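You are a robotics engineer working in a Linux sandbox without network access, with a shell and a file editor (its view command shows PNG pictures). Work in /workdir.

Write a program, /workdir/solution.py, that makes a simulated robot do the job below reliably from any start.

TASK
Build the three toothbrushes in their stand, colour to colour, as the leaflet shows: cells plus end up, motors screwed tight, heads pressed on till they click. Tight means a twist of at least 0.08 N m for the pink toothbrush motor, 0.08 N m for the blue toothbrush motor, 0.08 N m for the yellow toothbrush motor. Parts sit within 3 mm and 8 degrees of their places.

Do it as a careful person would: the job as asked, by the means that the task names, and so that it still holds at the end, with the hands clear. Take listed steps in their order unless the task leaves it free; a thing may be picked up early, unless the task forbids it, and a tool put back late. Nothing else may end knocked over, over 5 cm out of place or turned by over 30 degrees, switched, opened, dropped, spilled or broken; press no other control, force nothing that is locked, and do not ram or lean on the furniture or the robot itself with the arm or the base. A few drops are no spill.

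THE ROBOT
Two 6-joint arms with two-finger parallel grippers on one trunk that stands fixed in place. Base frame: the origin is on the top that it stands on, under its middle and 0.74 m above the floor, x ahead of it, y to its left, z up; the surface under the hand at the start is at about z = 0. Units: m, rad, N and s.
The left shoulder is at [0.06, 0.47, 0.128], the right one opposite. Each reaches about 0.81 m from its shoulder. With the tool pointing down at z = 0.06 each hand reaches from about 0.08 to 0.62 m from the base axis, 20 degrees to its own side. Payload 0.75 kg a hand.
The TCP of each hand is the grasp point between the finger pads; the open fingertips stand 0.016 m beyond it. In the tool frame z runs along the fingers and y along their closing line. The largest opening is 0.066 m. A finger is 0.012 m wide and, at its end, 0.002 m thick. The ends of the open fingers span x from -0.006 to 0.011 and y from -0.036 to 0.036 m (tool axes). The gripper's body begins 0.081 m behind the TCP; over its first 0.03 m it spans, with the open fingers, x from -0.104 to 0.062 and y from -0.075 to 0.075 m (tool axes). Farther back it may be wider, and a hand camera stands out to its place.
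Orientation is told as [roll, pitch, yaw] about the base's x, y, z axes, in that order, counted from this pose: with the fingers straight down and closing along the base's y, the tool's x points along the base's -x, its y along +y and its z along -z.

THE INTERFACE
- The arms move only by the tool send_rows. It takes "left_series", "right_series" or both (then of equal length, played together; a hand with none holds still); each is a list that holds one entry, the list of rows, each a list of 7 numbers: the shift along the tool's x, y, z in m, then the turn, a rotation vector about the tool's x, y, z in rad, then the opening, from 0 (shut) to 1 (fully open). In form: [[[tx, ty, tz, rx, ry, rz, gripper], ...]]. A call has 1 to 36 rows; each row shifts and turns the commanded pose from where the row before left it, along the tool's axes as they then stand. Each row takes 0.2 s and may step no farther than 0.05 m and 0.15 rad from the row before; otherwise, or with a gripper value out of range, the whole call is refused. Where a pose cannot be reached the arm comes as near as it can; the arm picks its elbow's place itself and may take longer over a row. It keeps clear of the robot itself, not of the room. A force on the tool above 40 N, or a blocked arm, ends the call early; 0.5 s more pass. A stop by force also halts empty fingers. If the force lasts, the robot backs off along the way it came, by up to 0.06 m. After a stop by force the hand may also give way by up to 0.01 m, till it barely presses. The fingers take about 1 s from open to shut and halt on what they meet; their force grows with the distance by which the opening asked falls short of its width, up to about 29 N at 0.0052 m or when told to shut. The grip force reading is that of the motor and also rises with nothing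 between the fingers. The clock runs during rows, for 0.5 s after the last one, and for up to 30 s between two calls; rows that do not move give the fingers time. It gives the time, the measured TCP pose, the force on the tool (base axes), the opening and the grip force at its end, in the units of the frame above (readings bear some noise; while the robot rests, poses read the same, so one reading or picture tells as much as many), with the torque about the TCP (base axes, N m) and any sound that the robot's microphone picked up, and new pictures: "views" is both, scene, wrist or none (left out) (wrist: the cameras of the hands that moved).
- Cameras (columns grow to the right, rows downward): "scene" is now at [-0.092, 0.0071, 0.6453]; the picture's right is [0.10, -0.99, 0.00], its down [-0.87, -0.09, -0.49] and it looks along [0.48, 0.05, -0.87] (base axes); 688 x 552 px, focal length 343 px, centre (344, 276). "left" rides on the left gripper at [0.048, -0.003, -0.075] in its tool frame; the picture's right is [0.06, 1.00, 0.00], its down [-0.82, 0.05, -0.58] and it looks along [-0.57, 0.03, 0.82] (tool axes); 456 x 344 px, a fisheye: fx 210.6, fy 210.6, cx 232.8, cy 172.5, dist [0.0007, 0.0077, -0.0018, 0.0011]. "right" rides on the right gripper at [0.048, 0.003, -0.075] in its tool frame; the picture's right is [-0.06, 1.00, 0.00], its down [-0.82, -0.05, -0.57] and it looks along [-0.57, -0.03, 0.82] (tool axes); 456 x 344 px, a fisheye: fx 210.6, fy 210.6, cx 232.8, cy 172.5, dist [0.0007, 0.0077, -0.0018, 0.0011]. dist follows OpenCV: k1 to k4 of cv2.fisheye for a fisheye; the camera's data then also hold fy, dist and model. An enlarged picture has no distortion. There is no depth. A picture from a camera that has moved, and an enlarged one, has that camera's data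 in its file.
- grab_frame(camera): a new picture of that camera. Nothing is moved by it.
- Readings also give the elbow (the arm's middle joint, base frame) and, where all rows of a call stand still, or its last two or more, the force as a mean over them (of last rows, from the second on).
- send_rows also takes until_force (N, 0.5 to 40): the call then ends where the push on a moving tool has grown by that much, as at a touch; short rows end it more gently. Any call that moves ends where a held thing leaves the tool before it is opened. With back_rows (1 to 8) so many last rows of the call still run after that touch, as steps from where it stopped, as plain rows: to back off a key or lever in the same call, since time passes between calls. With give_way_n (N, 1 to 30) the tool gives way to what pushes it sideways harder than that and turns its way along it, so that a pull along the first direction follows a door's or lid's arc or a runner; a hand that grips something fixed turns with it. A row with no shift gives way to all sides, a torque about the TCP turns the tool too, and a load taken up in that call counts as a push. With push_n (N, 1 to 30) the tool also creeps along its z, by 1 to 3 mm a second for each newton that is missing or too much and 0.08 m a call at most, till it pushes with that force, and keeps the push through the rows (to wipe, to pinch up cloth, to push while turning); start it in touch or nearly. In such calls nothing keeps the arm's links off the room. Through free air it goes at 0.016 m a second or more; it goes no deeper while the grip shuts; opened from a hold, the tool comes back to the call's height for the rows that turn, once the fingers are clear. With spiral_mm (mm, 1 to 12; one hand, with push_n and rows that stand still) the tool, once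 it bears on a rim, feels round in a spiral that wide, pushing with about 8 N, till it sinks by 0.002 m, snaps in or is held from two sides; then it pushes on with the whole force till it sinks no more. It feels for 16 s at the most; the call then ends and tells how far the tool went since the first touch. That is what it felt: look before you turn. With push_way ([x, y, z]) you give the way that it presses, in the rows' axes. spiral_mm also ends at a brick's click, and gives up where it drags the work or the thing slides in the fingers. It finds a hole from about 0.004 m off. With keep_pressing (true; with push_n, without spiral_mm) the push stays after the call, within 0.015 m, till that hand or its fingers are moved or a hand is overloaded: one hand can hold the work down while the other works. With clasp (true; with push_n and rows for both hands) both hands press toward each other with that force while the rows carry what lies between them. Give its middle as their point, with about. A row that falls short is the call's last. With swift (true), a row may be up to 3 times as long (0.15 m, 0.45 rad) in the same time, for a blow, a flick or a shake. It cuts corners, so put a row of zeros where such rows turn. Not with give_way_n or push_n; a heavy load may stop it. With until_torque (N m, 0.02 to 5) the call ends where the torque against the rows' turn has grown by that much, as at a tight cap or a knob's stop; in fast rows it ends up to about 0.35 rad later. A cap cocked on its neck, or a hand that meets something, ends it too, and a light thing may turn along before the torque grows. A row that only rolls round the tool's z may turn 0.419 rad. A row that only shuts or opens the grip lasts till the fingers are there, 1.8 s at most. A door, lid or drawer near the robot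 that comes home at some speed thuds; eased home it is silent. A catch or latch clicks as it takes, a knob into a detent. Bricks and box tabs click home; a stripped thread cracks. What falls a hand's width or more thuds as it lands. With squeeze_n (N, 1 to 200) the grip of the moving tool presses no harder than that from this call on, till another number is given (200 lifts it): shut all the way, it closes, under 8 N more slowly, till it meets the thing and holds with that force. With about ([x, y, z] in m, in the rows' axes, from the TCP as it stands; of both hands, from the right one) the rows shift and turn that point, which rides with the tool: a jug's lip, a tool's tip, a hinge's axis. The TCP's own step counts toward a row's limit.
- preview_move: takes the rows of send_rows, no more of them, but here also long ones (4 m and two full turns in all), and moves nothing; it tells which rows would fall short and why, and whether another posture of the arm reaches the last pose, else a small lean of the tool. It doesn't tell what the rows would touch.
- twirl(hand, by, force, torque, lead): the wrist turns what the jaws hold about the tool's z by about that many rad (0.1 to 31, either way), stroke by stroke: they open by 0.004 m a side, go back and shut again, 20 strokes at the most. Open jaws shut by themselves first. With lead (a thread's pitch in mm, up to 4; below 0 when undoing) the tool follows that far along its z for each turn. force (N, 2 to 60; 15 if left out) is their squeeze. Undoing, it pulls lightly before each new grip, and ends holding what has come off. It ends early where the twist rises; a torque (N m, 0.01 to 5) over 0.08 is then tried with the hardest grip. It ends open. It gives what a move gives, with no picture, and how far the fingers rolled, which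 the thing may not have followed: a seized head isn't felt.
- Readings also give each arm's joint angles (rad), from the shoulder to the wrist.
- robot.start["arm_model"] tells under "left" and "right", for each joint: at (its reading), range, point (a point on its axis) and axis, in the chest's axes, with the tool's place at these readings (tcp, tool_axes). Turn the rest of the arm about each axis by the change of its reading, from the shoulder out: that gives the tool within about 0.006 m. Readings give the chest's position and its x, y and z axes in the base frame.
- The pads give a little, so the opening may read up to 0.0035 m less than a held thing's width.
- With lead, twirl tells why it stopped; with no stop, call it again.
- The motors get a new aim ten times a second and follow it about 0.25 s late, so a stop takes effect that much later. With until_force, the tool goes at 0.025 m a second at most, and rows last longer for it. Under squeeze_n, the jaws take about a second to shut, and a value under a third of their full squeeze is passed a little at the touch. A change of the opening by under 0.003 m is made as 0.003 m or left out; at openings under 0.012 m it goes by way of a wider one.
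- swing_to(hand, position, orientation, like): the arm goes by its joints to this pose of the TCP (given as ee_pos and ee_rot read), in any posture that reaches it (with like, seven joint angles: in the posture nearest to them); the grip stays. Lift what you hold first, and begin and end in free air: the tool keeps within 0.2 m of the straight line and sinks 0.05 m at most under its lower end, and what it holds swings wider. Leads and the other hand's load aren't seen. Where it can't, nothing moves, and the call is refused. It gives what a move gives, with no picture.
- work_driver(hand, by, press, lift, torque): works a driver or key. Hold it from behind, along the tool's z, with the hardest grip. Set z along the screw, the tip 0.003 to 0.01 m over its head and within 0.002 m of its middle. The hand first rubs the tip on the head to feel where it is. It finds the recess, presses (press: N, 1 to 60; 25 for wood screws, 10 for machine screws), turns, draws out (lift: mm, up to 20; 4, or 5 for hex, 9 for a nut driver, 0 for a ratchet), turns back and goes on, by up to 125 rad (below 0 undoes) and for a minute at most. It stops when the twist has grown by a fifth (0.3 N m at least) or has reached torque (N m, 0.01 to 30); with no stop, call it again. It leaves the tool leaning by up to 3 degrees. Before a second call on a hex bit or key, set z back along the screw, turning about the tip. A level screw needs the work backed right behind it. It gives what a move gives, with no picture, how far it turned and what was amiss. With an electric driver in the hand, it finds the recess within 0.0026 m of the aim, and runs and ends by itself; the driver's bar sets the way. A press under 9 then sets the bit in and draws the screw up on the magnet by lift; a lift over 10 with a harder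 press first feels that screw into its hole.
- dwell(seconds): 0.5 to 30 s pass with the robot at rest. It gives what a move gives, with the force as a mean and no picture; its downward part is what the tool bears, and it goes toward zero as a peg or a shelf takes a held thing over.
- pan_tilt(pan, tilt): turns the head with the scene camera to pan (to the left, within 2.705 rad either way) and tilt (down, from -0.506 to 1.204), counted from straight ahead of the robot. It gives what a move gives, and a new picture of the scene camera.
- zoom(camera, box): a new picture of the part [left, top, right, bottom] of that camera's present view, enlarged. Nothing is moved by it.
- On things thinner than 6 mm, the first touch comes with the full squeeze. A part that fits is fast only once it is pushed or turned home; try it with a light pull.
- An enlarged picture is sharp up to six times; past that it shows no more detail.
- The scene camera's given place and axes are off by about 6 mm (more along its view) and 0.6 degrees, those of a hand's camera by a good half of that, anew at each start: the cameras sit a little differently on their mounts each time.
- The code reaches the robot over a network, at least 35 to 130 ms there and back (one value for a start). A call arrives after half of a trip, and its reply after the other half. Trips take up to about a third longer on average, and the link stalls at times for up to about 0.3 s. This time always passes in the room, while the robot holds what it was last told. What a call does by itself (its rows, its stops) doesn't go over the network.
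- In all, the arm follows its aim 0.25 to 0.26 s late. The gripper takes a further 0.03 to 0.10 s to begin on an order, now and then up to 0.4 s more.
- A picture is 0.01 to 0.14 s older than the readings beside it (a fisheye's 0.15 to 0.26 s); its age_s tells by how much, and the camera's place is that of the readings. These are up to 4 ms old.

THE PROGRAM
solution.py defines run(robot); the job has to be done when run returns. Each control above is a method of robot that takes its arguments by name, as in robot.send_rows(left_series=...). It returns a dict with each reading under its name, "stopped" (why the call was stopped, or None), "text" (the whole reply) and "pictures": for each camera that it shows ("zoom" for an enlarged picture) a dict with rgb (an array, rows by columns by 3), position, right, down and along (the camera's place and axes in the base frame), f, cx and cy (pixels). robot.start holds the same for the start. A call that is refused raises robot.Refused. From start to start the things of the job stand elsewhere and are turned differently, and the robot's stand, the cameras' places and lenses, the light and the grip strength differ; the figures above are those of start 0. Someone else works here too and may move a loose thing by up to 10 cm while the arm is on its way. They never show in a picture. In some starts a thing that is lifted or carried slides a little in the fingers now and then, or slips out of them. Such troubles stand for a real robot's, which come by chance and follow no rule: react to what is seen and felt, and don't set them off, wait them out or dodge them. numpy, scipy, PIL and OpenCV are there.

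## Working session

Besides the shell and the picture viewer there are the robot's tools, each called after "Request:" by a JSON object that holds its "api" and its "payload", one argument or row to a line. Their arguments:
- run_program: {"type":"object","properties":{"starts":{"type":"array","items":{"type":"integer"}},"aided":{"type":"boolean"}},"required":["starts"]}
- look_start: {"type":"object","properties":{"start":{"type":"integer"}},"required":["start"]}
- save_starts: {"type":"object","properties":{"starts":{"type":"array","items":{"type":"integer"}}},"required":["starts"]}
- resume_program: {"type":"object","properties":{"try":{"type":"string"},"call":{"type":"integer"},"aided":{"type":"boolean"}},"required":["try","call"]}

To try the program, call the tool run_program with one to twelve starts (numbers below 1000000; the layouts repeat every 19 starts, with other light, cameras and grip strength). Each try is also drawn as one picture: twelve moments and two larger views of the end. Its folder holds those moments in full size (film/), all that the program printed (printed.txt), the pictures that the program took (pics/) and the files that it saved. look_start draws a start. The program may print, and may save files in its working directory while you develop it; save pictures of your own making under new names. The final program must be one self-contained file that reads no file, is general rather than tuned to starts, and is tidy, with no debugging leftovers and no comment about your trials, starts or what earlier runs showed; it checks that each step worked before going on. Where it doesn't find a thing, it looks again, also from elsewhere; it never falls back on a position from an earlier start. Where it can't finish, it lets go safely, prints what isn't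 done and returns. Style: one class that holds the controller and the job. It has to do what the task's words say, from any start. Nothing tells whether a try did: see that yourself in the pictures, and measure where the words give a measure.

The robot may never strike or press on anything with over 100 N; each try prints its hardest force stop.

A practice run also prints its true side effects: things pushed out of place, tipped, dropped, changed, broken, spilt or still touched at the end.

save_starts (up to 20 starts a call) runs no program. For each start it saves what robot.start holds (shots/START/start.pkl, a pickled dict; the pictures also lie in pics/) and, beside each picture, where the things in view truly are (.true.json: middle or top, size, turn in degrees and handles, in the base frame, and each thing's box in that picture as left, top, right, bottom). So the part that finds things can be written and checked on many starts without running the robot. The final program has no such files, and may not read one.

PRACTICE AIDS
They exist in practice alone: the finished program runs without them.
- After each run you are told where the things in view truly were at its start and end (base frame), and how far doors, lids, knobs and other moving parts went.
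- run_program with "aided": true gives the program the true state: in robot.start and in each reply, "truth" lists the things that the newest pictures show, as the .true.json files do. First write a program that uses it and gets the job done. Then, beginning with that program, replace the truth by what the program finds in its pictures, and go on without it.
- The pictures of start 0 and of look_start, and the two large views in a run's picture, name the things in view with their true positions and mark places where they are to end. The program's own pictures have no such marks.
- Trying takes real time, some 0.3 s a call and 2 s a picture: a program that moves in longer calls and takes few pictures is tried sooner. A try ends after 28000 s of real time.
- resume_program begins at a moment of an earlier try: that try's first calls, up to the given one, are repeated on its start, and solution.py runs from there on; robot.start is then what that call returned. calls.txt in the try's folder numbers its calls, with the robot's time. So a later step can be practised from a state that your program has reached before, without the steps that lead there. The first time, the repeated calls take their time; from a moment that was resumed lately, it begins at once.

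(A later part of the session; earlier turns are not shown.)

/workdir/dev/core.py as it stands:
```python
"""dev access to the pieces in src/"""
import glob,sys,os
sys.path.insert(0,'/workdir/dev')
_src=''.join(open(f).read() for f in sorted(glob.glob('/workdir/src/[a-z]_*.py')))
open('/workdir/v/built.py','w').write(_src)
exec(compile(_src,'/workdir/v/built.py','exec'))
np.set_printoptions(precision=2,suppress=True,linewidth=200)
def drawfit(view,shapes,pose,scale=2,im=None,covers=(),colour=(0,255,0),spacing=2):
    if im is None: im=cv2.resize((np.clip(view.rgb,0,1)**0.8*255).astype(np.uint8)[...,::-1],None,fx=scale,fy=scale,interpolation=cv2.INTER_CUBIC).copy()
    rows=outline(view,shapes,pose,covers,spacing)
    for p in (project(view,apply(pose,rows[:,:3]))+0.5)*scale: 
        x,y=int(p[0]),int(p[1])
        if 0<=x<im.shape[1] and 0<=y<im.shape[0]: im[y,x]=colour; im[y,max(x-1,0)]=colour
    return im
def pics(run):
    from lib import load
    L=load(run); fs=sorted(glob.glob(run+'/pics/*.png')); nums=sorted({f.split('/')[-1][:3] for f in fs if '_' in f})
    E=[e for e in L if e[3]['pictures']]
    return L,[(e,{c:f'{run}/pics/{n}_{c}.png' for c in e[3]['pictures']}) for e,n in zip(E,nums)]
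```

Request:
{"api": "run_program", "payload": {
  "starts": [0,2,3,4,5,9,13,15],
  "aided": true
}}

```text
start 0: the program ran to its end; ended at 62 s after 48 calls; force stops 0; side effects: brush handle yellow is still touched; picture: runs/023_start0/film.png
truly, at the start (base frame, m): pink toothbrush handle middle [0.291, 0.211, 0.049], turned -90.0 degrees; toothbrush dry cell middle [0.203, 0.179, 0.039], turned 28.0 degrees; pink name ring middle [0.189, -0.146, 0.018], turned -47.0 degrees; blue toothbrush handle middle [0.348, 0.401, 0.012], turned -138.0 degrees; toothbrush dry cell middle [0.201, 0.211, 0.039], turned -90.0 degrees; blue name ring middle [0.227, 0.139, 0.018], turned 57.0 degrees; yellow toothbrush handle middle [0.25, 0.182, 0.049], turned -102.0 degrees; toothbrush dry cell middle [0.254, 0.255, 0.039], turned 134.0 degrees; yellow name ring middle [0.171, -0.227, 0.018], turned -90.0 degrees; pink toothbrush motor middle [0.351, -0.24, 0.012], turned 32.0 degrees; pink bristled brush head middle [0.229, -0.171, 0.052], turned -90.0 degrees; blue toothbrush motor middle [0.285, 0.088, 0.026], turned 148.0 degrees; blue bristled brush head middle [0.229, -0.227, 0.052], turned -90.0 degrees; yellow toothbrush motor middle [0.267, -0.18, 0.026], turned -168.0 degrees; yellow bristled brush head middle [0.229, -0.115, 0.052], turned -90.0 degrees; toothbrush leaflet middle [0.448, 0.025, 0.133], turned -90.0 degrees
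truly, at the end (base frame, m): pink toothbrush handle middle [0.291, 0.211, 0.049], turned -90.0 degrees; toothbrush dry cell middle [0.203, 0.179, 0.039], turned 28.0 degrees; pink name ring middle [0.189, -0.146, 0.018], turned -47.0 degrees; blue toothbrush handle middle [0.348, 0.401, 0.012], turned -138.0 degrees; toothbrush dry cell middle [0.201, 0.211, 0.039], turned -90.0 degrees; blue name ring middle [0.227, 0.139, 0.018], turned 57.0 degrees; yellow toothbrush handle middle [0.233, -0.043, 0.096], turned -90.0 degrees; toothbrush dry cell middle [0.254, 0.255, 0.039], turned 134.0 degrees; yellow name ring middle [0.171, -0.227, 0.018], turned -90.0 degrees; pink toothbrush motor middle [0.351, -0.24, 0.012], turned 32.0 degrees; pink bristled brush head middle [0.229, -0.171, 0.052], turned -90.0 degrees; blue toothbrush motor middle [0.285, 0.088, 0.026], turned 148.0 degrees; blue bristled brush head middle [0.229, -0.227, 0.052], turned -90.0 degrees; yellow toothbrush motor middle [0.267, -0.18, 0.026], turned -168.0 degrees; yellow bristled brush head middle [0.229, -0.115, 0.052], turned -90.0 degrees; stone toothbrush stand middle [0.231, 0.02, 0.032], turned -90.0 degrees
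e(true); kw.pop('at',0)
                                                                                                                                                                                                 ~~~~~~^^^^^^
  File "/workdir/dev/harness.py", line 48, in true
    c=apply(p.pose,p.form.length/2*Z); t=min(C,key=lambda t:norm(apply(inverse(s.B),t['centre'])-c))
  File "/workdir/v/built.py", line 39, in apply
    return np.asarray(points, float) @ pose[:3, :3].T + pose[:3, 3]
                                       ~~~~^^^^^^^^
TypeError: 'NoneType' object is not subscriptable

t=62

start 2: the program ran to its end; ended at 72 s after 51 calls; force stops 0; side effects: brush motor blue is still touched; picture: runs/023_start2/film.png
truly, at the start (base frame, m): pink toothbrush handle middle [0.195, 0.156, 0.049], turned -45.0 degrees; toothbrush dry cell middle [0.114, -0.056, 0.039], turned -158.0 degrees; pink name ring middle [0.116, 0.069, 0.018], turned -153.0 degrees; blue toothbrush handle middle [0.306, 0.256, 0.035], turned 89.0 degrees; toothbrush dry cell middle [0.09, 0.165, 0.039], turned 70.0 degrees; blue name ring middle [0.219, -0.262, 0.018], turned 70.0 degrees; yellow toothbrush handle middle [0.244, -0.072, 0.049], turned -83.0 degrees; toothbrush dry cell middle [0.102, 0.258, 0.025], turned 107.0 degrees; yellow name ring middle [0.237, -0.336, 0.004], turned 118.0 degrees; pink toothbrush motor middle [0.278, -0.281, 0.027], turned 49.0 degrees; pink bristled brush head middle [0.179, -0.221, 0.052], turned -90.0 degrees; blue toothbrush motor middle [0.254, -0.141, 0.027], turned 150.0 degrees; blue bristled brush head middle [0.179, -0.277, 0.052], turned -90.0 degrees; yellow toothbrush motor middle [0.241,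 -0.221, 0.055], turned -90.0 degrees; yellow bristled brush head middle [0.179, -0.165, 0.052], turned -90.0 degrees; toothbrush leaflet middle [0.393, -0.025, 0.133], turned -90.0 degrees
truly, at the end (base frame, m): pink toothbrush handle middle [0.195, 0.156, 0.049], turned -45.0 degrees; toothbrush dry cell middle [0.114, -0.056, 0.039], turned -158.0 degrees; pink name ring middle [0.116, 0.069, 0.018], turned -153.0 degrees; blue toothbrush handle middle [0.306, 0.256, 0.035], turned 89.0 degrees; toothbrush dry cell middle [0.09, 0.165, 0.039], turned 70.0 degrees; blue name ring middle [0.219, -0.262, 0.018], turned 70.0 degrees; yellow toothbrush handle middle [0.244, -0.072, 0.049], turned -83.0 degrees; toothbrush dry cell middle [0.102, 0.258, 0.025], turned 107.0 degrees; yellow name ring middle [0.237, -0.336, 0.004], turned 118.0 degrees; pink toothbrush motor middle [0.278, -0.281, 0.027], turned 49.0 degrees; pink bristled brush head middle [0.179, -0.221, 0.052], turned -90.0 degrees; blue toothbrush motor middle [0.022, -0.148, 0.032], turned 122.0 degrees; blue bristled brush head middle [0.179, -0.277, 0.052], turned -90.0 degrees; yellow toothbrush motor middle [0.241, -0.221, 0.055], turned -90.0 degrees; yellow bristled brush head middle [0.179, -0.165, 0.052], turned -90.0 degrees; stone toothbrush stand middle [0.181, -0.03, 0.032], turned -90.0 degrees
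e(true); kw.pop('at',0)
                                                                                                                                                                                                 ~~~~~~^^^^^^
  File "/workdir/dev/harness.py", line 48, in true
    c=apply(p.pose,p.form.length/2*Z); t=min(C,key=lambda t:norm(apply(inverse(s.B),t['centre'])-c))
  File "/workdir/v/built.py", line 39, in apply
    return np.asarray(points, float) @ pose[:3, :3].T + pose[:3, 3]
                                       ~~~~^^^^^^^^
TypeError: 'NoneType' object is not subscriptable

t=72

start 3: the program ran to its end; ended at 61 s after 50 calls; force stops 0; side effects: brush handle yellow is still touched; picture: runs/023_start3/film.png
truly, at the start (base frame, m): pink toothbrush handle middle [0.305, 0.112, 0.049], turned -163.0 degrees; toothbrush dry cell middle [0.15, -0.037, 0.039], turned -155.0 degrees; pink name ring middle [0.137, -0.148, 0.018], turned 150.0 degrees; blue toothbrush handle middle [0.378, 0.289, 0.035], turned 159.0 degrees; toothbrush dry cell middle [0.239, 0.222, 0.039], turned 116.0 degrees; blue name ring middle [0.237, -0.266, 0.008], turned 4.0 degrees; yellow toothbrush handle middle [0.289, 0.055, 0.049], turned 116.0 degrees; toothbrush dry cell middle [0.177, 0.299, 0.039], turned 29.0 degrees; yellow name ring middle [0.163, -0.246, 0.018], turned -75.0 degrees; pink toothbrush motor middle [0.182, -0.191, 0.027], turned -130.0 degrees; pink bristled brush head middle [0.229, -0.171, 0.052], turned -90.0 degrees; blue toothbrush motor middle [0.307, -0.007, 0.027], turned 84.0 degrees; blue bristled brush head middle [0.229, -0.227, 0.052], turned -90.0 degrees; yellow toothbrush motor middle [0.316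, -0.142, 0.027], turned -133.0 degrees; yellow bristled brush head middle [0.229, -0.115, 0.052], turned -90.0 degrees; toothbrush leaflet middle [0.445, -0.008, 0.133], turned -90.0 degrees
truly, at the end (base frame, m): pink toothbrush handle middle [0.305, 0.112, 0.049], turned -163.0 degrees; toothbrush dry cell middle [0.15, -0.037, 0.039], turned -155.0 degrees; pink name ring middle [0.137, -0.148, 0.018], turned 150.0 degrees; blue toothbrush handle middle [0.378, 0.289, 0.035], turned 159.0 degrees; toothbrush dry cell middle [0.239, 0.222, 0.039], turned 116.0 degrees; blue name ring middle [0.237, -0.266, 0.008], turned 4.0 degrees; yellow toothbrush handle middle [0.231, -0.043, 0.1], turned 90.0 degrees; toothbrush dry cell middle [0.177, 0.299, 0.039], turned 29.0 degrees; yellow name ring middle [0.163, -0.246, 0.018], turned -75.0 degrees; pink toothbrush motor middle [0.179, -0.189, 0.026], turned 144.0 degrees; pink bristled brush head middle [0.229, -0.171, 0.052], turned -90.0 degrees; blue toothbrush motor middle [0.305, -0.005, 0.027], turned 137.0 degrees; blue bristled brush head middle [0.229, -0.227, 0.052], turned -90.0 degrees; yellow toothbrush motor middle [0.314, -0.142, 0.027], turned 176.0 degrees; yellow bristled brush head middle [0.229, -0.115, 0.052], turned -90.0 degrees; stone toothbrush stand middle [0.231, 0.02, 0.032], turned -90.0 degrees
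e(true); kw.pop('at',0)
                                                                                                                                                                                                 ~~~~~~^^^^^^
  File "/workdir/dev/harness.py", line 48, in true
    c=apply(p.pose,p.form.length/2*Z); t=min(C,key=lambda t:norm(apply(inverse(s.B),t['centre'])-c))
  File "/workdir/v/built.py", line 39, in apply
    return np.asarray(points, float) @ pose[:3, :3].T + pose[:3, 3]
                                       ~~~~^^^^^^^^
TypeError: 'NoneType' object is not subscriptable

t=60

start 4: the program ran to its end; ended at 61 s after 48 calls; force stops 0; side effects: brush handle pink is still touched; picture: runs/023_start4/film.png
truly, at the start (base frame, m): pink toothbrush handle middle [0.241, 0.161, 0.049], turned -90.0 degrees; toothbrush dry cell middle [0.103, 0.03, 0.039], turned 127.0 degrees; pink name ring middle [0.091, -0.082, 0.018], turned -74.0 degrees; blue toothbrush handle middle [0.305, 0.253, 0.035], turned 41.0 degrees; toothbrush dry cell middle [0.218, 0.227, 0.039], turned -157.0 degrees; blue name ring middle [0.092, -0.221, 0.018], turned 130.0 degrees; yellow toothbrush handle middle [0.256, -0.031, 0.049], turned -35.0 degrees; toothbrush dry cell middle [0.098, 0.262, 0.025], turned 70.0 degrees; yellow name ring middle [0.143, -0.245, 0.018], turned -74.0 degrees; pink toothbrush motor middle [0.038, -0.272, 0.012], turned 38.0 degrees; pink bristled brush head middle [0.179, -0.221, 0.052], turned -90.0 degrees; blue toothbrush motor middle [0.241, -0.165, 0.055], turned -90.0 degrees; blue bristled brush head middle [0.179, -0.277, 0.052], turned -90.0 degrees; yellow toothbrush motor middle [0.255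, -0.239, 0.027], turned -149.0 degrees; yellow bristled brush head middle [0.179, -0.165, 0.052], turned -90.0 degrees; toothbrush leaflet middle [0.391, -0.03, 0.133], turned -90.0 degrees
truly, at the end (base frame, m): pink toothbrush handle middle [0.18, 0.032, 0.096], turned -90.0 degrees; toothbrush dry cell middle [0.103, 0.03, 0.039], turned 127.0 degrees; pink name ring middle [0.091, -0.082, 0.018], turned -74.0 degrees; blue toothbrush handle middle [0.305, 0.253, 0.035], turned 41.0 degrees; toothbrush dry cell middle [0.218, 0.227, 0.039], turned -157.0 degrees; blue name ring middle [0.092, -0.221, 0.018], turned 130.0 degrees; yellow toothbrush handle middle [0.256, -0.031, 0.049], turned -35.0 degrees; toothbrush dry cell middle [0.098, 0.262, 0.025], turned 70.0 degrees; yellow name ring middle [0.143, -0.245, 0.018], turned -74.0 degrees; pink toothbrush motor middle [0.038, -0.272, 0.012], turned 38.0 degrees; pink bristled brush head middle [0.179, -0.221, 0.052], turned -90.0 degrees; blue toothbrush motor middle [0.241, -0.165, 0.055], turned -90.0 degrees; blue bristled brush head middle [0.179, -0.277, 0.052], turned -90.0 degrees; yellow toothbrush motor middle [0.254, -0.237, 0.027], turned 122.0 degrees; yellow bristled brush head middle [0.179, -0.165, 0.052], turned -90.0 degrees; stone toothbrush stand middle [0.181, -0.03, 0.032], turned -90.0 degrees
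e(true); kw.pop('at',0)
                                                                                                                                                                                                 ~~~~~~^^^^^^
  File "/workdir/dev/harness.py", line 48, in true
    c=apply(p.pose,p.form.length/2*Z); t=min(C,key=lambda t:norm(apply(inverse(s.B),t['centre'])-c))
  File "/workdir/v/built.py", line 39, in apply
    return np.asarray(points, float) @ pose[:3, :3].T + pose[:3, 3]
                                       ~~~~^^^^^^^^
TypeError: 'NoneType' object is not subscriptable

t=61

start 5: the program ran to its end; ended at 70 s after 50 calls; force stops 0; side effects: brush motor blue is still touched; picture: runs/023_start5/film.png
truly, at the start (base frame, m): pink toothbrush handle middle [0.243, 0.055, 0.049], turned -180.0 degrees; toothbrush dry cell middle [0.089, -0.114, 0.039], turned -177.0 degrees; pink name ring middle [0.058, -0.123, 0.004], turned -145.0 degrees; blue toothbrush handle middle [0.341, 0.228, 0.035], turned -18.0 degrees; toothbrush dry cell middle [0.186, 0.166, 0.039], turned 57.0 degrees; blue name ring middle [0.076, -0.27, 0.004], turned 25.0 degrees; yellow toothbrush handle middle [0.241, 0.105, 0.049], turned -90.0 degrees; toothbrush dry cell middle [0.114, 0.231, 0.039], turned -69.0 degrees; yellow name ring middle [0.117, -0.257, 0.018], turned 101.0 degrees; pink toothbrush motor middle [0.096, -0.215, 0.027], turned -159.0 degrees; pink bristled brush head middle [0.179, -0.221, 0.052], turned -90.0 degrees; blue toothbrush motor middle [0.213, -0.169, 0.026], turned 172.0 degrees; blue bristled brush head middle [0.179, -0.277, 0.052], turned -90.0 degrees; yellow toothbrush motor middle [0.241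, -0.221, 0.055], turned -90.0 degrees; yellow bristled brush head middle [0.179, -0.165, 0.052], turned -90.0 degrees; toothbrush leaflet middle [0.391, -0.03, 0.133], turned -90.0 degrees
truly, at the end (base frame, m): pink toothbrush handle middle [0.243, 0.055, 0.049], turned -180.0 degrees; toothbrush dry cell middle [0.089, -0.114, 0.039], turned -177.0 degrees; pink name ring middle [0.058, -0.123, 0.004], turned -145.0 degrees; blue toothbrush handle middle [0.341, 0.228, 0.035], turned -18.0 degrees; toothbrush dry cell middle [0.186, 0.166, 0.039], turned 57.0 degrees; yellow toothbrush handle middle [0.241, 0.105, 0.049], turned -90.0 degrees; toothbrush dry cell middle [0.114, 0.231, 0.039], turned -69.0 degrees; yellow name ring middle [0.117, -0.257, 0.018], turned 101.0 degrees; pink toothbrush motor middle [0.096, -0.215, 0.027], turned -159.0 degrees; pink bristled brush head middle [0.179, -0.221, 0.052], turned -90.0 degrees; blue toothbrush motor middle [0.019, -0.15, 0.032], turned -89.0 degrees; blue bristled brush head middle [0.179, -0.277, 0.052], turned -90.0 degrees; yellow toothbrush motor middle [0.241, -0.221, 0.055], turned -90.0 degrees; yellow bristled brush head middle [0.179, -0.165, 0.052], turned -90.0 degrees; stone toothbrush stand middle [0.181, -0.03, 0.032], turned -90.0 degrees; toothbrush parts board middle [0.181, -0.03, 0.014], turned -90.0 degrees
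e(true); kw.pop('at',0)
                                                                                                                                                                                                 ~~~~~~^^^^^^
  File "/workdir/dev/harness.py", line 48, in true
    c=apply(p.pose,p.form.length/2*Z); t=min(C,key=lambda t:norm(apply(inverse(s.B),t['centre'])-c))
  File "/workdir/v/built.py", line 39, in apply
    return np.asarray(points, float) @ pose[:3, :3].T + pose[:3, 3]
                                       ~~~~^^^^^^^^
TypeError: 'NoneType' object is not subscriptable

t=70

start 9: the program ran to its end; ended at 58 s after 48 calls; force stops 0; side effects: brush handle yellow is still touched; brush handle yellow does not stay where it was left; picture: runs/023_start9/film.png
truly, at the start (base frame, m): pink toothbrush handle middle [0.2, 0.158, 0.049], turned -22.0 degrees; toothbrush dry cell middle [0.118, 0.166, 0.039], turned 66.0 degrees; pink name ring middle [0.031, -0.148, 0.004], turned 21.0 degrees; blue toothbrush handle middle [0.325, 0.288, 0.012], turned 78.0 degrees; toothbrush dry cell middle [0.079, 0.223, 0.025], turned -110.0 degrees; blue name ring middle [0.243, -0.271, 0.004], turned -64.0 degrees; yellow toothbrush handle middle [0.245, 0.022, 0.049], turned -85.0 degrees; toothbrush dry cell middle [0.081, 0.312, 0.025], turned -155.0 degrees; yellow name ring middle [0.09, -0.206, 0.018], turned -10.0 degrees; pink toothbrush motor middle [0.269, -0.219, 0.025], turned 124.0 degrees; pink bristled brush head middle [0.179, -0.171, 0.052], turned -90.0 degrees; blue toothbrush motor middle [0.251, -0.079, 0.027], turned -171.0 degrees; blue bristled brush head middle [0.179, -0.227, 0.052], turned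 -90.0 degrees; yellow toothbrush motor middle [0.241, -0.171, 0.055], turned -90.0 degrees; yellow bristled brush head middle [0.179, -0.115, 0.052], turned -90.0 degrees; toothbrush leaflet middle [0.391, 0.02, 0.133], turned -90.0 degrees
truly, at the end (base frame, m): pink toothbrush handle middle [0.2, 0.158, 0.049], turned -22.0 degrees; toothbrush dry cell middle [0.118, 0.166, 0.039], turned 66.0 degrees; pink name ring middle [0.031, -0.148, 0.004], turned 21.0 degrees; blue toothbrush handle middle [0.325, 0.288, 0.012], turned 78.0 degrees; toothbrush dry cell middle [0.079, 0.223, 0.025], turned -110.0 degrees; blue name ring middle [0.243, -0.271, 0.004], turned -64.0 degrees; yellow toothbrush handle middle [0.181, -0.042, 0.096], turned -90.0 degrees; toothbrush dry cell middle [0.081, 0.312, 0.025], turned -155.0 degrees; yellow name ring middle [0.09, -0.206, 0.018], turned -10.0 degrees; pink toothbrush motor middle [0.269, -0.219, 0.025], turned 124.0 degrees; pink bristled brush head middle [0.179, -0.171, 0.052], turned -90.0 degrees; blue toothbrush motor middle [0.251, -0.079, 0.027], turned -171.0 degrees; blue bristled brush head middle [0.179, -0.227, 0.052], turned -90.0 degrees; yellow toothbrush motor middle [0.241, -0.171, 0.055], turned -90.0 degrees; yellow bristled brush head middle [0.179, -0.115, 0.052], turned -90.0 degrees; stone toothbrush stand middle [0.181, 0.02, 0.032], turned -90.0 degrees
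e(true); kw.pop('at',0)
                                                                                                                                                                                                 ~~~~~~^^^^^^
  File "/workdir/dev/harness.py", line 48, in true
    c=apply(p.pose,p.form.length/2*Z); t=min(C,key=lambda t:norm(apply(inverse(s.B),t['centre'])-c))
  File "/workdir/v/built.py", line 39, in apply
    return np.asarray(points, float) @ pose[:3, :3].T + pose[:3, 3]
                                       ~~~~^^^^^^^^
TypeError: 'NoneType' object is not subscriptable

t=58

start 13: the program ran to its end; ended at 65 s after 48 calls; force stops 0; side effects: brush handle blue is still touched; picture: runs/023_start13/film.png
truly, at the start (base frame, m): pink toothbrush handle middle [0.313, 0.107, 0.049], turned 84.0 degrees; toothbrush dry cell middle [0.177, 0.133, 0.039], turned -41.0 degrees; pink name ring middle [0.148, 0.031, 0.018], turned 130.0 degrees; blue toothbrush handle middle [0.365, 0.318, 0.035], turned -13.0 degrees; toothbrush dry cell middle [0.208, 0.229, 0.039], turned 150.0 degrees; blue name ring middle [0.193, -0.191, 0.018], turned -95.0 degrees; yellow toothbrush handle middle [0.244, 0.198, 0.049], turned -113.0 degrees; toothbrush dry cell middle [0.109, 0.256, 0.007], turned 87.0 degrees; yellow name ring middle [0.228, -0.272, 0.004], turned 104.0 degrees; pink toothbrush motor middle [0.307, -0.255, 0.026], turned 76.0 degrees; pink bristled brush head middle [0.229, -0.171, 0.052], turned -90.0 degrees; blue toothbrush motor middle [0.265, -0.159, 0.026], turned -179.0 degrees; blue bristled brush head middle [0.229, -0.227, 0.052], turned -90.0 degrees; yellow toothbrush motor middle [0.313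, -0.063, 0.026], turned -144.0 degrees; yellow bristled brush head middle [0.229, -0.115, 0.052], turned -90.0 degrees; toothbrush leaflet middle [0.441, 0.02, 0.133], turned -90.0 degrees
truly, at the end (base frame, m): pink toothbrush handle middle [0.313, 0.107, 0.049], turned 84.0 degrees; toothbrush dry cell middle [0.177, 0.133, 0.039], turned -41.0 degrees; pink name ring middle [0.148, 0.031, 0.018], turned 130.0 degrees; blue toothbrush handle middle [0.231, 0.019, 0.097], turned -90.0 degrees; toothbrush dry cell middle [0.208, 0.229, 0.039], turned 150.0 degrees; blue name ring middle [0.193, -0.191, 0.018], turned -95.0 degrees; yellow toothbrush handle middle [0.244, 0.198, 0.049], turned -113.0 degrees; toothbrush dry cell middle [0.109, 0.256, 0.007], turned 87.0 degrees; yellow name ring middle [0.228, -0.272, 0.004], turned 104.0 degrees; pink toothbrush motor middle [0.307, -0.255, 0.026], turned 76.0 degrees; pink bristled brush head middle [0.229, -0.171, 0.052], turned -90.0 degrees; blue toothbrush motor middle [0.265, -0.159, 0.026], turned -179.0 degrees; blue bristled brush head middle [0.229, -0.227, 0.052], turned -90.0 degrees; yellow toothbrush motor middle [0.313, -0.063, 0.026], turned -144.0 degrees; yellow bristled brush head middle [0.229, -0.115, 0.052], turned -90.0 degrees; stone toothbrush stand middle [0.231, 0.02, 0.032], turned -90.0 degrees
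e(true); kw.pop('at',0)
                                                                                                                                                                                                 ~~~~~~^^^^^^
  File "/workdir/dev/harness.py", line 48, in true
    c=apply(p.pose,p.form.length/2*Z); t=min(C,key=lambda t:norm(apply(inverse(s.B),t['centre'])-c))
  File "/workdir/v/built.py", line 39, in apply
    return np.asarray(points, float) @ pose[:3, :3].T + pose[:3, 3]
                                       ~~~~^^^^^^^^
TypeError: 'NoneType' object is not subscriptable

t=64

start 15: the program ran to its end; ended at 99 s after 73 calls; force stops 0; side effects: brush handle yellow is still touched; picture: runs/023_start15/film.png
truly, at the start (base frame, m): pink toothbrush handle middle [0.341, 0.261, 0.049], turned -90.0 degrees; toothbrush dry cell middle [0.221, 0.082, 0.039], turned -96.0 degrees; pink name ring middle [0.226, 0.209, 0.018], turned 130.0 degrees; blue toothbrush handle middle [0.439, 0.364, 0.012], turned 87.0 degrees; toothbrush dry cell middle [0.187, 0.276, 0.039], turned 170.0 degrees; blue name ring middle [0.245, -0.126, 0.018], turned -168.0 degrees; yellow toothbrush handle middle [0.356, 0.04, 0.049], turned -79.0 degrees; toothbrush dry cell middle [0.172, 0.327, 0.025], turned -62.0 degrees; yellow name ring middle [0.187, -0.203, 0.018], turned 148.0 degrees; pink toothbrush motor middle [0.355, -0.192, 0.026], turned 157.0 degrees; pink bristled brush head middle [0.279, -0.121, 0.052], turned -90.0 degrees; blue toothbrush motor middle [0.341, -0.065, 0.055], turned -90.0 degrees; blue bristled brush head middle [0.279, -0.177, 0.052], turned -90.0 degrees; yellow toothbrush motor middle [0.341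, -0.121, 0.055], turned -90.0 degrees; yellow bristled brush head middle [0.279, -0.065, 0.052], turned -90.0 degrees; stone toothbrush stand middle [0.281, 0.07, 0.032], turned -90.0 degrees
truly, at the end (base frame, m): pink toothbrush handle middle [0.341, 0.261, 0.049], turned -90.0 degrees; toothbrush dry cell middle [0.221, 0.082, 0.039], turned -96.0 degrees; pink name ring middle [0.226, 0.209, 0.018], turned 130.0 degrees; blue toothbrush handle middle [0.439, 0.364, 0.012], turned 87.0 degrees; toothbrush dry cell middle [0.187, 0.276, 0.039], turned 170.0 degrees; blue name ring middle [0.245, -0.126, 0.018], turned -168.0 degrees; yellow toothbrush handle middle [0.281, 0.008, 0.095], turned -90.0 degrees; toothbrush dry cell middle [0.172, 0.327, 0.025], turned -62.0 degrees; yellow name ring middle [0.187, -0.203, 0.018], turned 148.0 degrees; pink toothbrush motor middle [0.355, -0.192, 0.026], turned 157.0 degrees; pink bristled brush head middle [0.279, -0.121, 0.052], turned -90.0 degrees; blue toothbrush motor middle [0.341, -0.065, 0.055], turned -90.0 degrees; blue bristled brush head middle [0.279, -0.177, 0.052], turned -90.0 degrees; yellow toothbrush motor middle [0.341, -0.121, 0.055], turned -90.0 degrees; yellow bristled brush head middle [0.279, -0.065, 0.052], turned -90.0 degrees; stone toothbrush stand middle [0.281, 0.07, 0.032], turned -90.0 degrees
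e(true); kw.pop('at',0)
                                                                                                                                                                                                 ~~~~~~^^^^^^
  File "/workdir/dev/harness.py", line 48, in true
    c=apply(p.pose,p.form.length/2*Z); t=min(C,key=lambda t:norm(apply(inverse(s.B),t['centre'])-c))
  File "/workdir/v/built.py", line 39, in apply
    return np.asarray(points, float) @ pose[:3, :3].T + pose[:3, 3]
                                       ~~~~^^^^^^^^
TypeError: 'NoneType' object is not subscriptable

t=99
```

```bash
cd /workdir; cat dev/harness.py; cat dev/full.py; wc -l src/*.py
```

```text
"""dev wrapper: trace, log, checkpoints, replay"""
from core import *
from lib import Logger,load
import time,pickle,json
from PIL import Image
def fmt(v):
    return np.array2string(v,precision=1,separator=' ').replace('\n','') if isinstance(v,np.ndarray) else f'{v:.3g}' if isinstance(v,float) else str(v)
class Replay:
    class Refused(Exception): pass
    def __init__(s,run,first=0,check=True):
        s.run=run; s.L={e[0]:e for e in load(run)}; s._n=first; s.check=check
        s.nums=sorted({int(f.split('/')[-1].split('_')[0]) for f in glob.glob(run+'/pics/[0-9]*.png')}); s.start=s.reply(first)
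    def reply(s,n):
        r=dict(s.L[n][3]); P={}
        for c,p in r['pictures'].items(): P[c]=dict(p,rgb=np.array(Image.open(f'{s.run}/pics/{s.nums[r["pic"]]:03d}_{c}.png').convert('RGB')))
        r['pictures']=P; return r
    def __getattr__(s,name):
        def g(**kw):
            s._n+=1
            if s._n not in s.L: raise EOFError(s._n)
            if s.L[s._n][1]!=name: raise EOFError(f'diverged at {s._n}: {name} vs {s.L[s._n][1]}')
            return s.reply(s._n)
        return g
class Dev(ToothbrushBuilder):
    def __init__(s,robot,log=None,state=None):
        s.log=log or open('trace.txt','w'); s.t=0; s.npic=0; s.truth={}; s.live=not isinstance(robot,Replay) and not hasattr(type(robot),'mock'); s.cpu0=time.process_time()
        robot=Logger(robot) if s.live else robot
        if state is None: super().__init__(robot)
        else: s.__dict__.update(state); s.robot=robot; s.note(robot.start)
    def checkpoint(s,what=''):
        if s.live:
            s.note(s.robot.dwell(seconds=0.5)); os.makedirs('ck',exist_ok=True)
            pickle.dump({k:v for k,v in s.__dict__.items() if k not in('robot','log','live','cpu0','last')},open(f'ck/{s.robot._n}_{s.t:.2f}.pkl','wb'))
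        else: s.note(s.robot.dwell(seconds=0.5))
        s.trace('CHECKPOINT',what=what,cpu=time.process_time()-s.cpu0)
    def note(s,reply):
        s.t=reply['t']; s.last=reply
        if reply.get('stopped'): s.trace('STOP',why=reply['stopped'])
        return super().note(reply)
    def grab(s,camera):
        r=s.robot.grab_frame(camera=camera); p=r['pictures'][camera]; s.truth=r.get('truth',[])
        for t in s.truth:
            if 'pink bristled' in t['name'] and not hasattr(s,'B'): s.B=frame((t['centre'][0]+0.002,t['centre'][1]+0.191,0))
        return make_view(p,s.gains[camera],told_pose(p))
    def true(s,p):
        C=[t for t in s.truth if t['name'].endswith(p.kind) and (p.kind=='cell' or t['name'].startswith(COLOUR_NAMES[p.colour]))]
        if not C or not hasattr(s,'B'): return '?'
        c=apply(p.pose,p.form.length/2*Z); t=min(C,key=lambda t:norm(apply(inverse(s.B),t['centre'])-c))
        return f"{fmt(apply(inverse(s.B),t['centre'])*1000)}y{t['yaw']}t{t['tilt']}"
    def trace(s,label,views=None,shapes=None,pose=None,true=None,**kw):
        if label=='cand' and not getattr(s,'verbose',0): return
        if true is not None: kw['mid']=apply(pose,true.form.length/2*Z)*1000; kw['spin']=np.degrees(np.arctan2(pose[1,0],pose[0,0])); kw['tilt']=np.degrees(np.arccos(min(pose[2,2],1))); kw['true']=s.true(true); kw.pop('at',0)
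        if views:
            s.npic+=1; cv2.imwrite(f'f{s.npic:03d}_{label}.jpg',drawfit(views[-1],shapes,pose,1)); kw['pic']=s.npic
        print(f'{s.t:6.1f} #{getattr(s.robot,"_n",0) if hasattr(s,"robot") else 0}',label,' '.join(f'{k}={fmt(v)}' for k,v in kw.items()),file=s.log,flush=True)
    def send(s,arm,rows,**kw):
        before=arm.read; r=super().send(arm,rows,**kw)
        if s.extra(r)!={'stopped':None}: s.trace('EXTRA',x=s.extra(r))
        if s.live:
            with open('moves.pkl','ab') as f: pickle.dump((arm.name,before,arm.read,arm.aim,arm.way.copy(),len(rows),kw,links(arm,arm.read).loads,r['stopped']),f)
        return r
    def extra(s,r): return {k:v for k,v in r.items() if not k.startswith(('left','right','chest','head')) and k not in('t','text','truth','pictures')}
    def force(s,arm): return np.array(s.last[arm.name+'_contact_force'],float)
    def advance(s):
        s.checkpoint(); return super().advance()
    def part(s,name): return [p for p in s.parts if p.name==name][0]
def make(cls,robot):
    if robot.start['t']<0.01: return cls(robot)
    C=[]
    for f in glob.glob('/workdir/runs/*/ck/*.pkl'):
        if abs(float(f.split('_')[-1][:-4])-robot.start['t'])<0.006: C.append(f)
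    print('resuming from',C)
    return cls(robot,state=pickle.load(open(sorted(C)[-1],'rb')))
import sys; sys.path.insert(0,'/workdir/dev')
from harness import *
import traceback
class E(Dev):
    def prepare(s):
        if s.t<0.01: super().prepare()
        else: s.skip=True
    def survey(s):
        if not s.__dict__.pop('skip',False): super().survey()
    def go(s): s.build()
def run(robot):
    b=make(E,robot)
    try: b.go()
    except Exception: print(traceback.format_exc()[-600:])
    print(f't={b.t:.0f}')
  171 src/a_geometry.py
  120 src/b_things.py
  169 src/c_vision.py
  153 src/d_arm.py
  373 src/e_plan.py
  172 src/f_search.py
  339 src/g_control.py
  224 src/h_handling.py
  116 src/i_job.py
 1837 total
```

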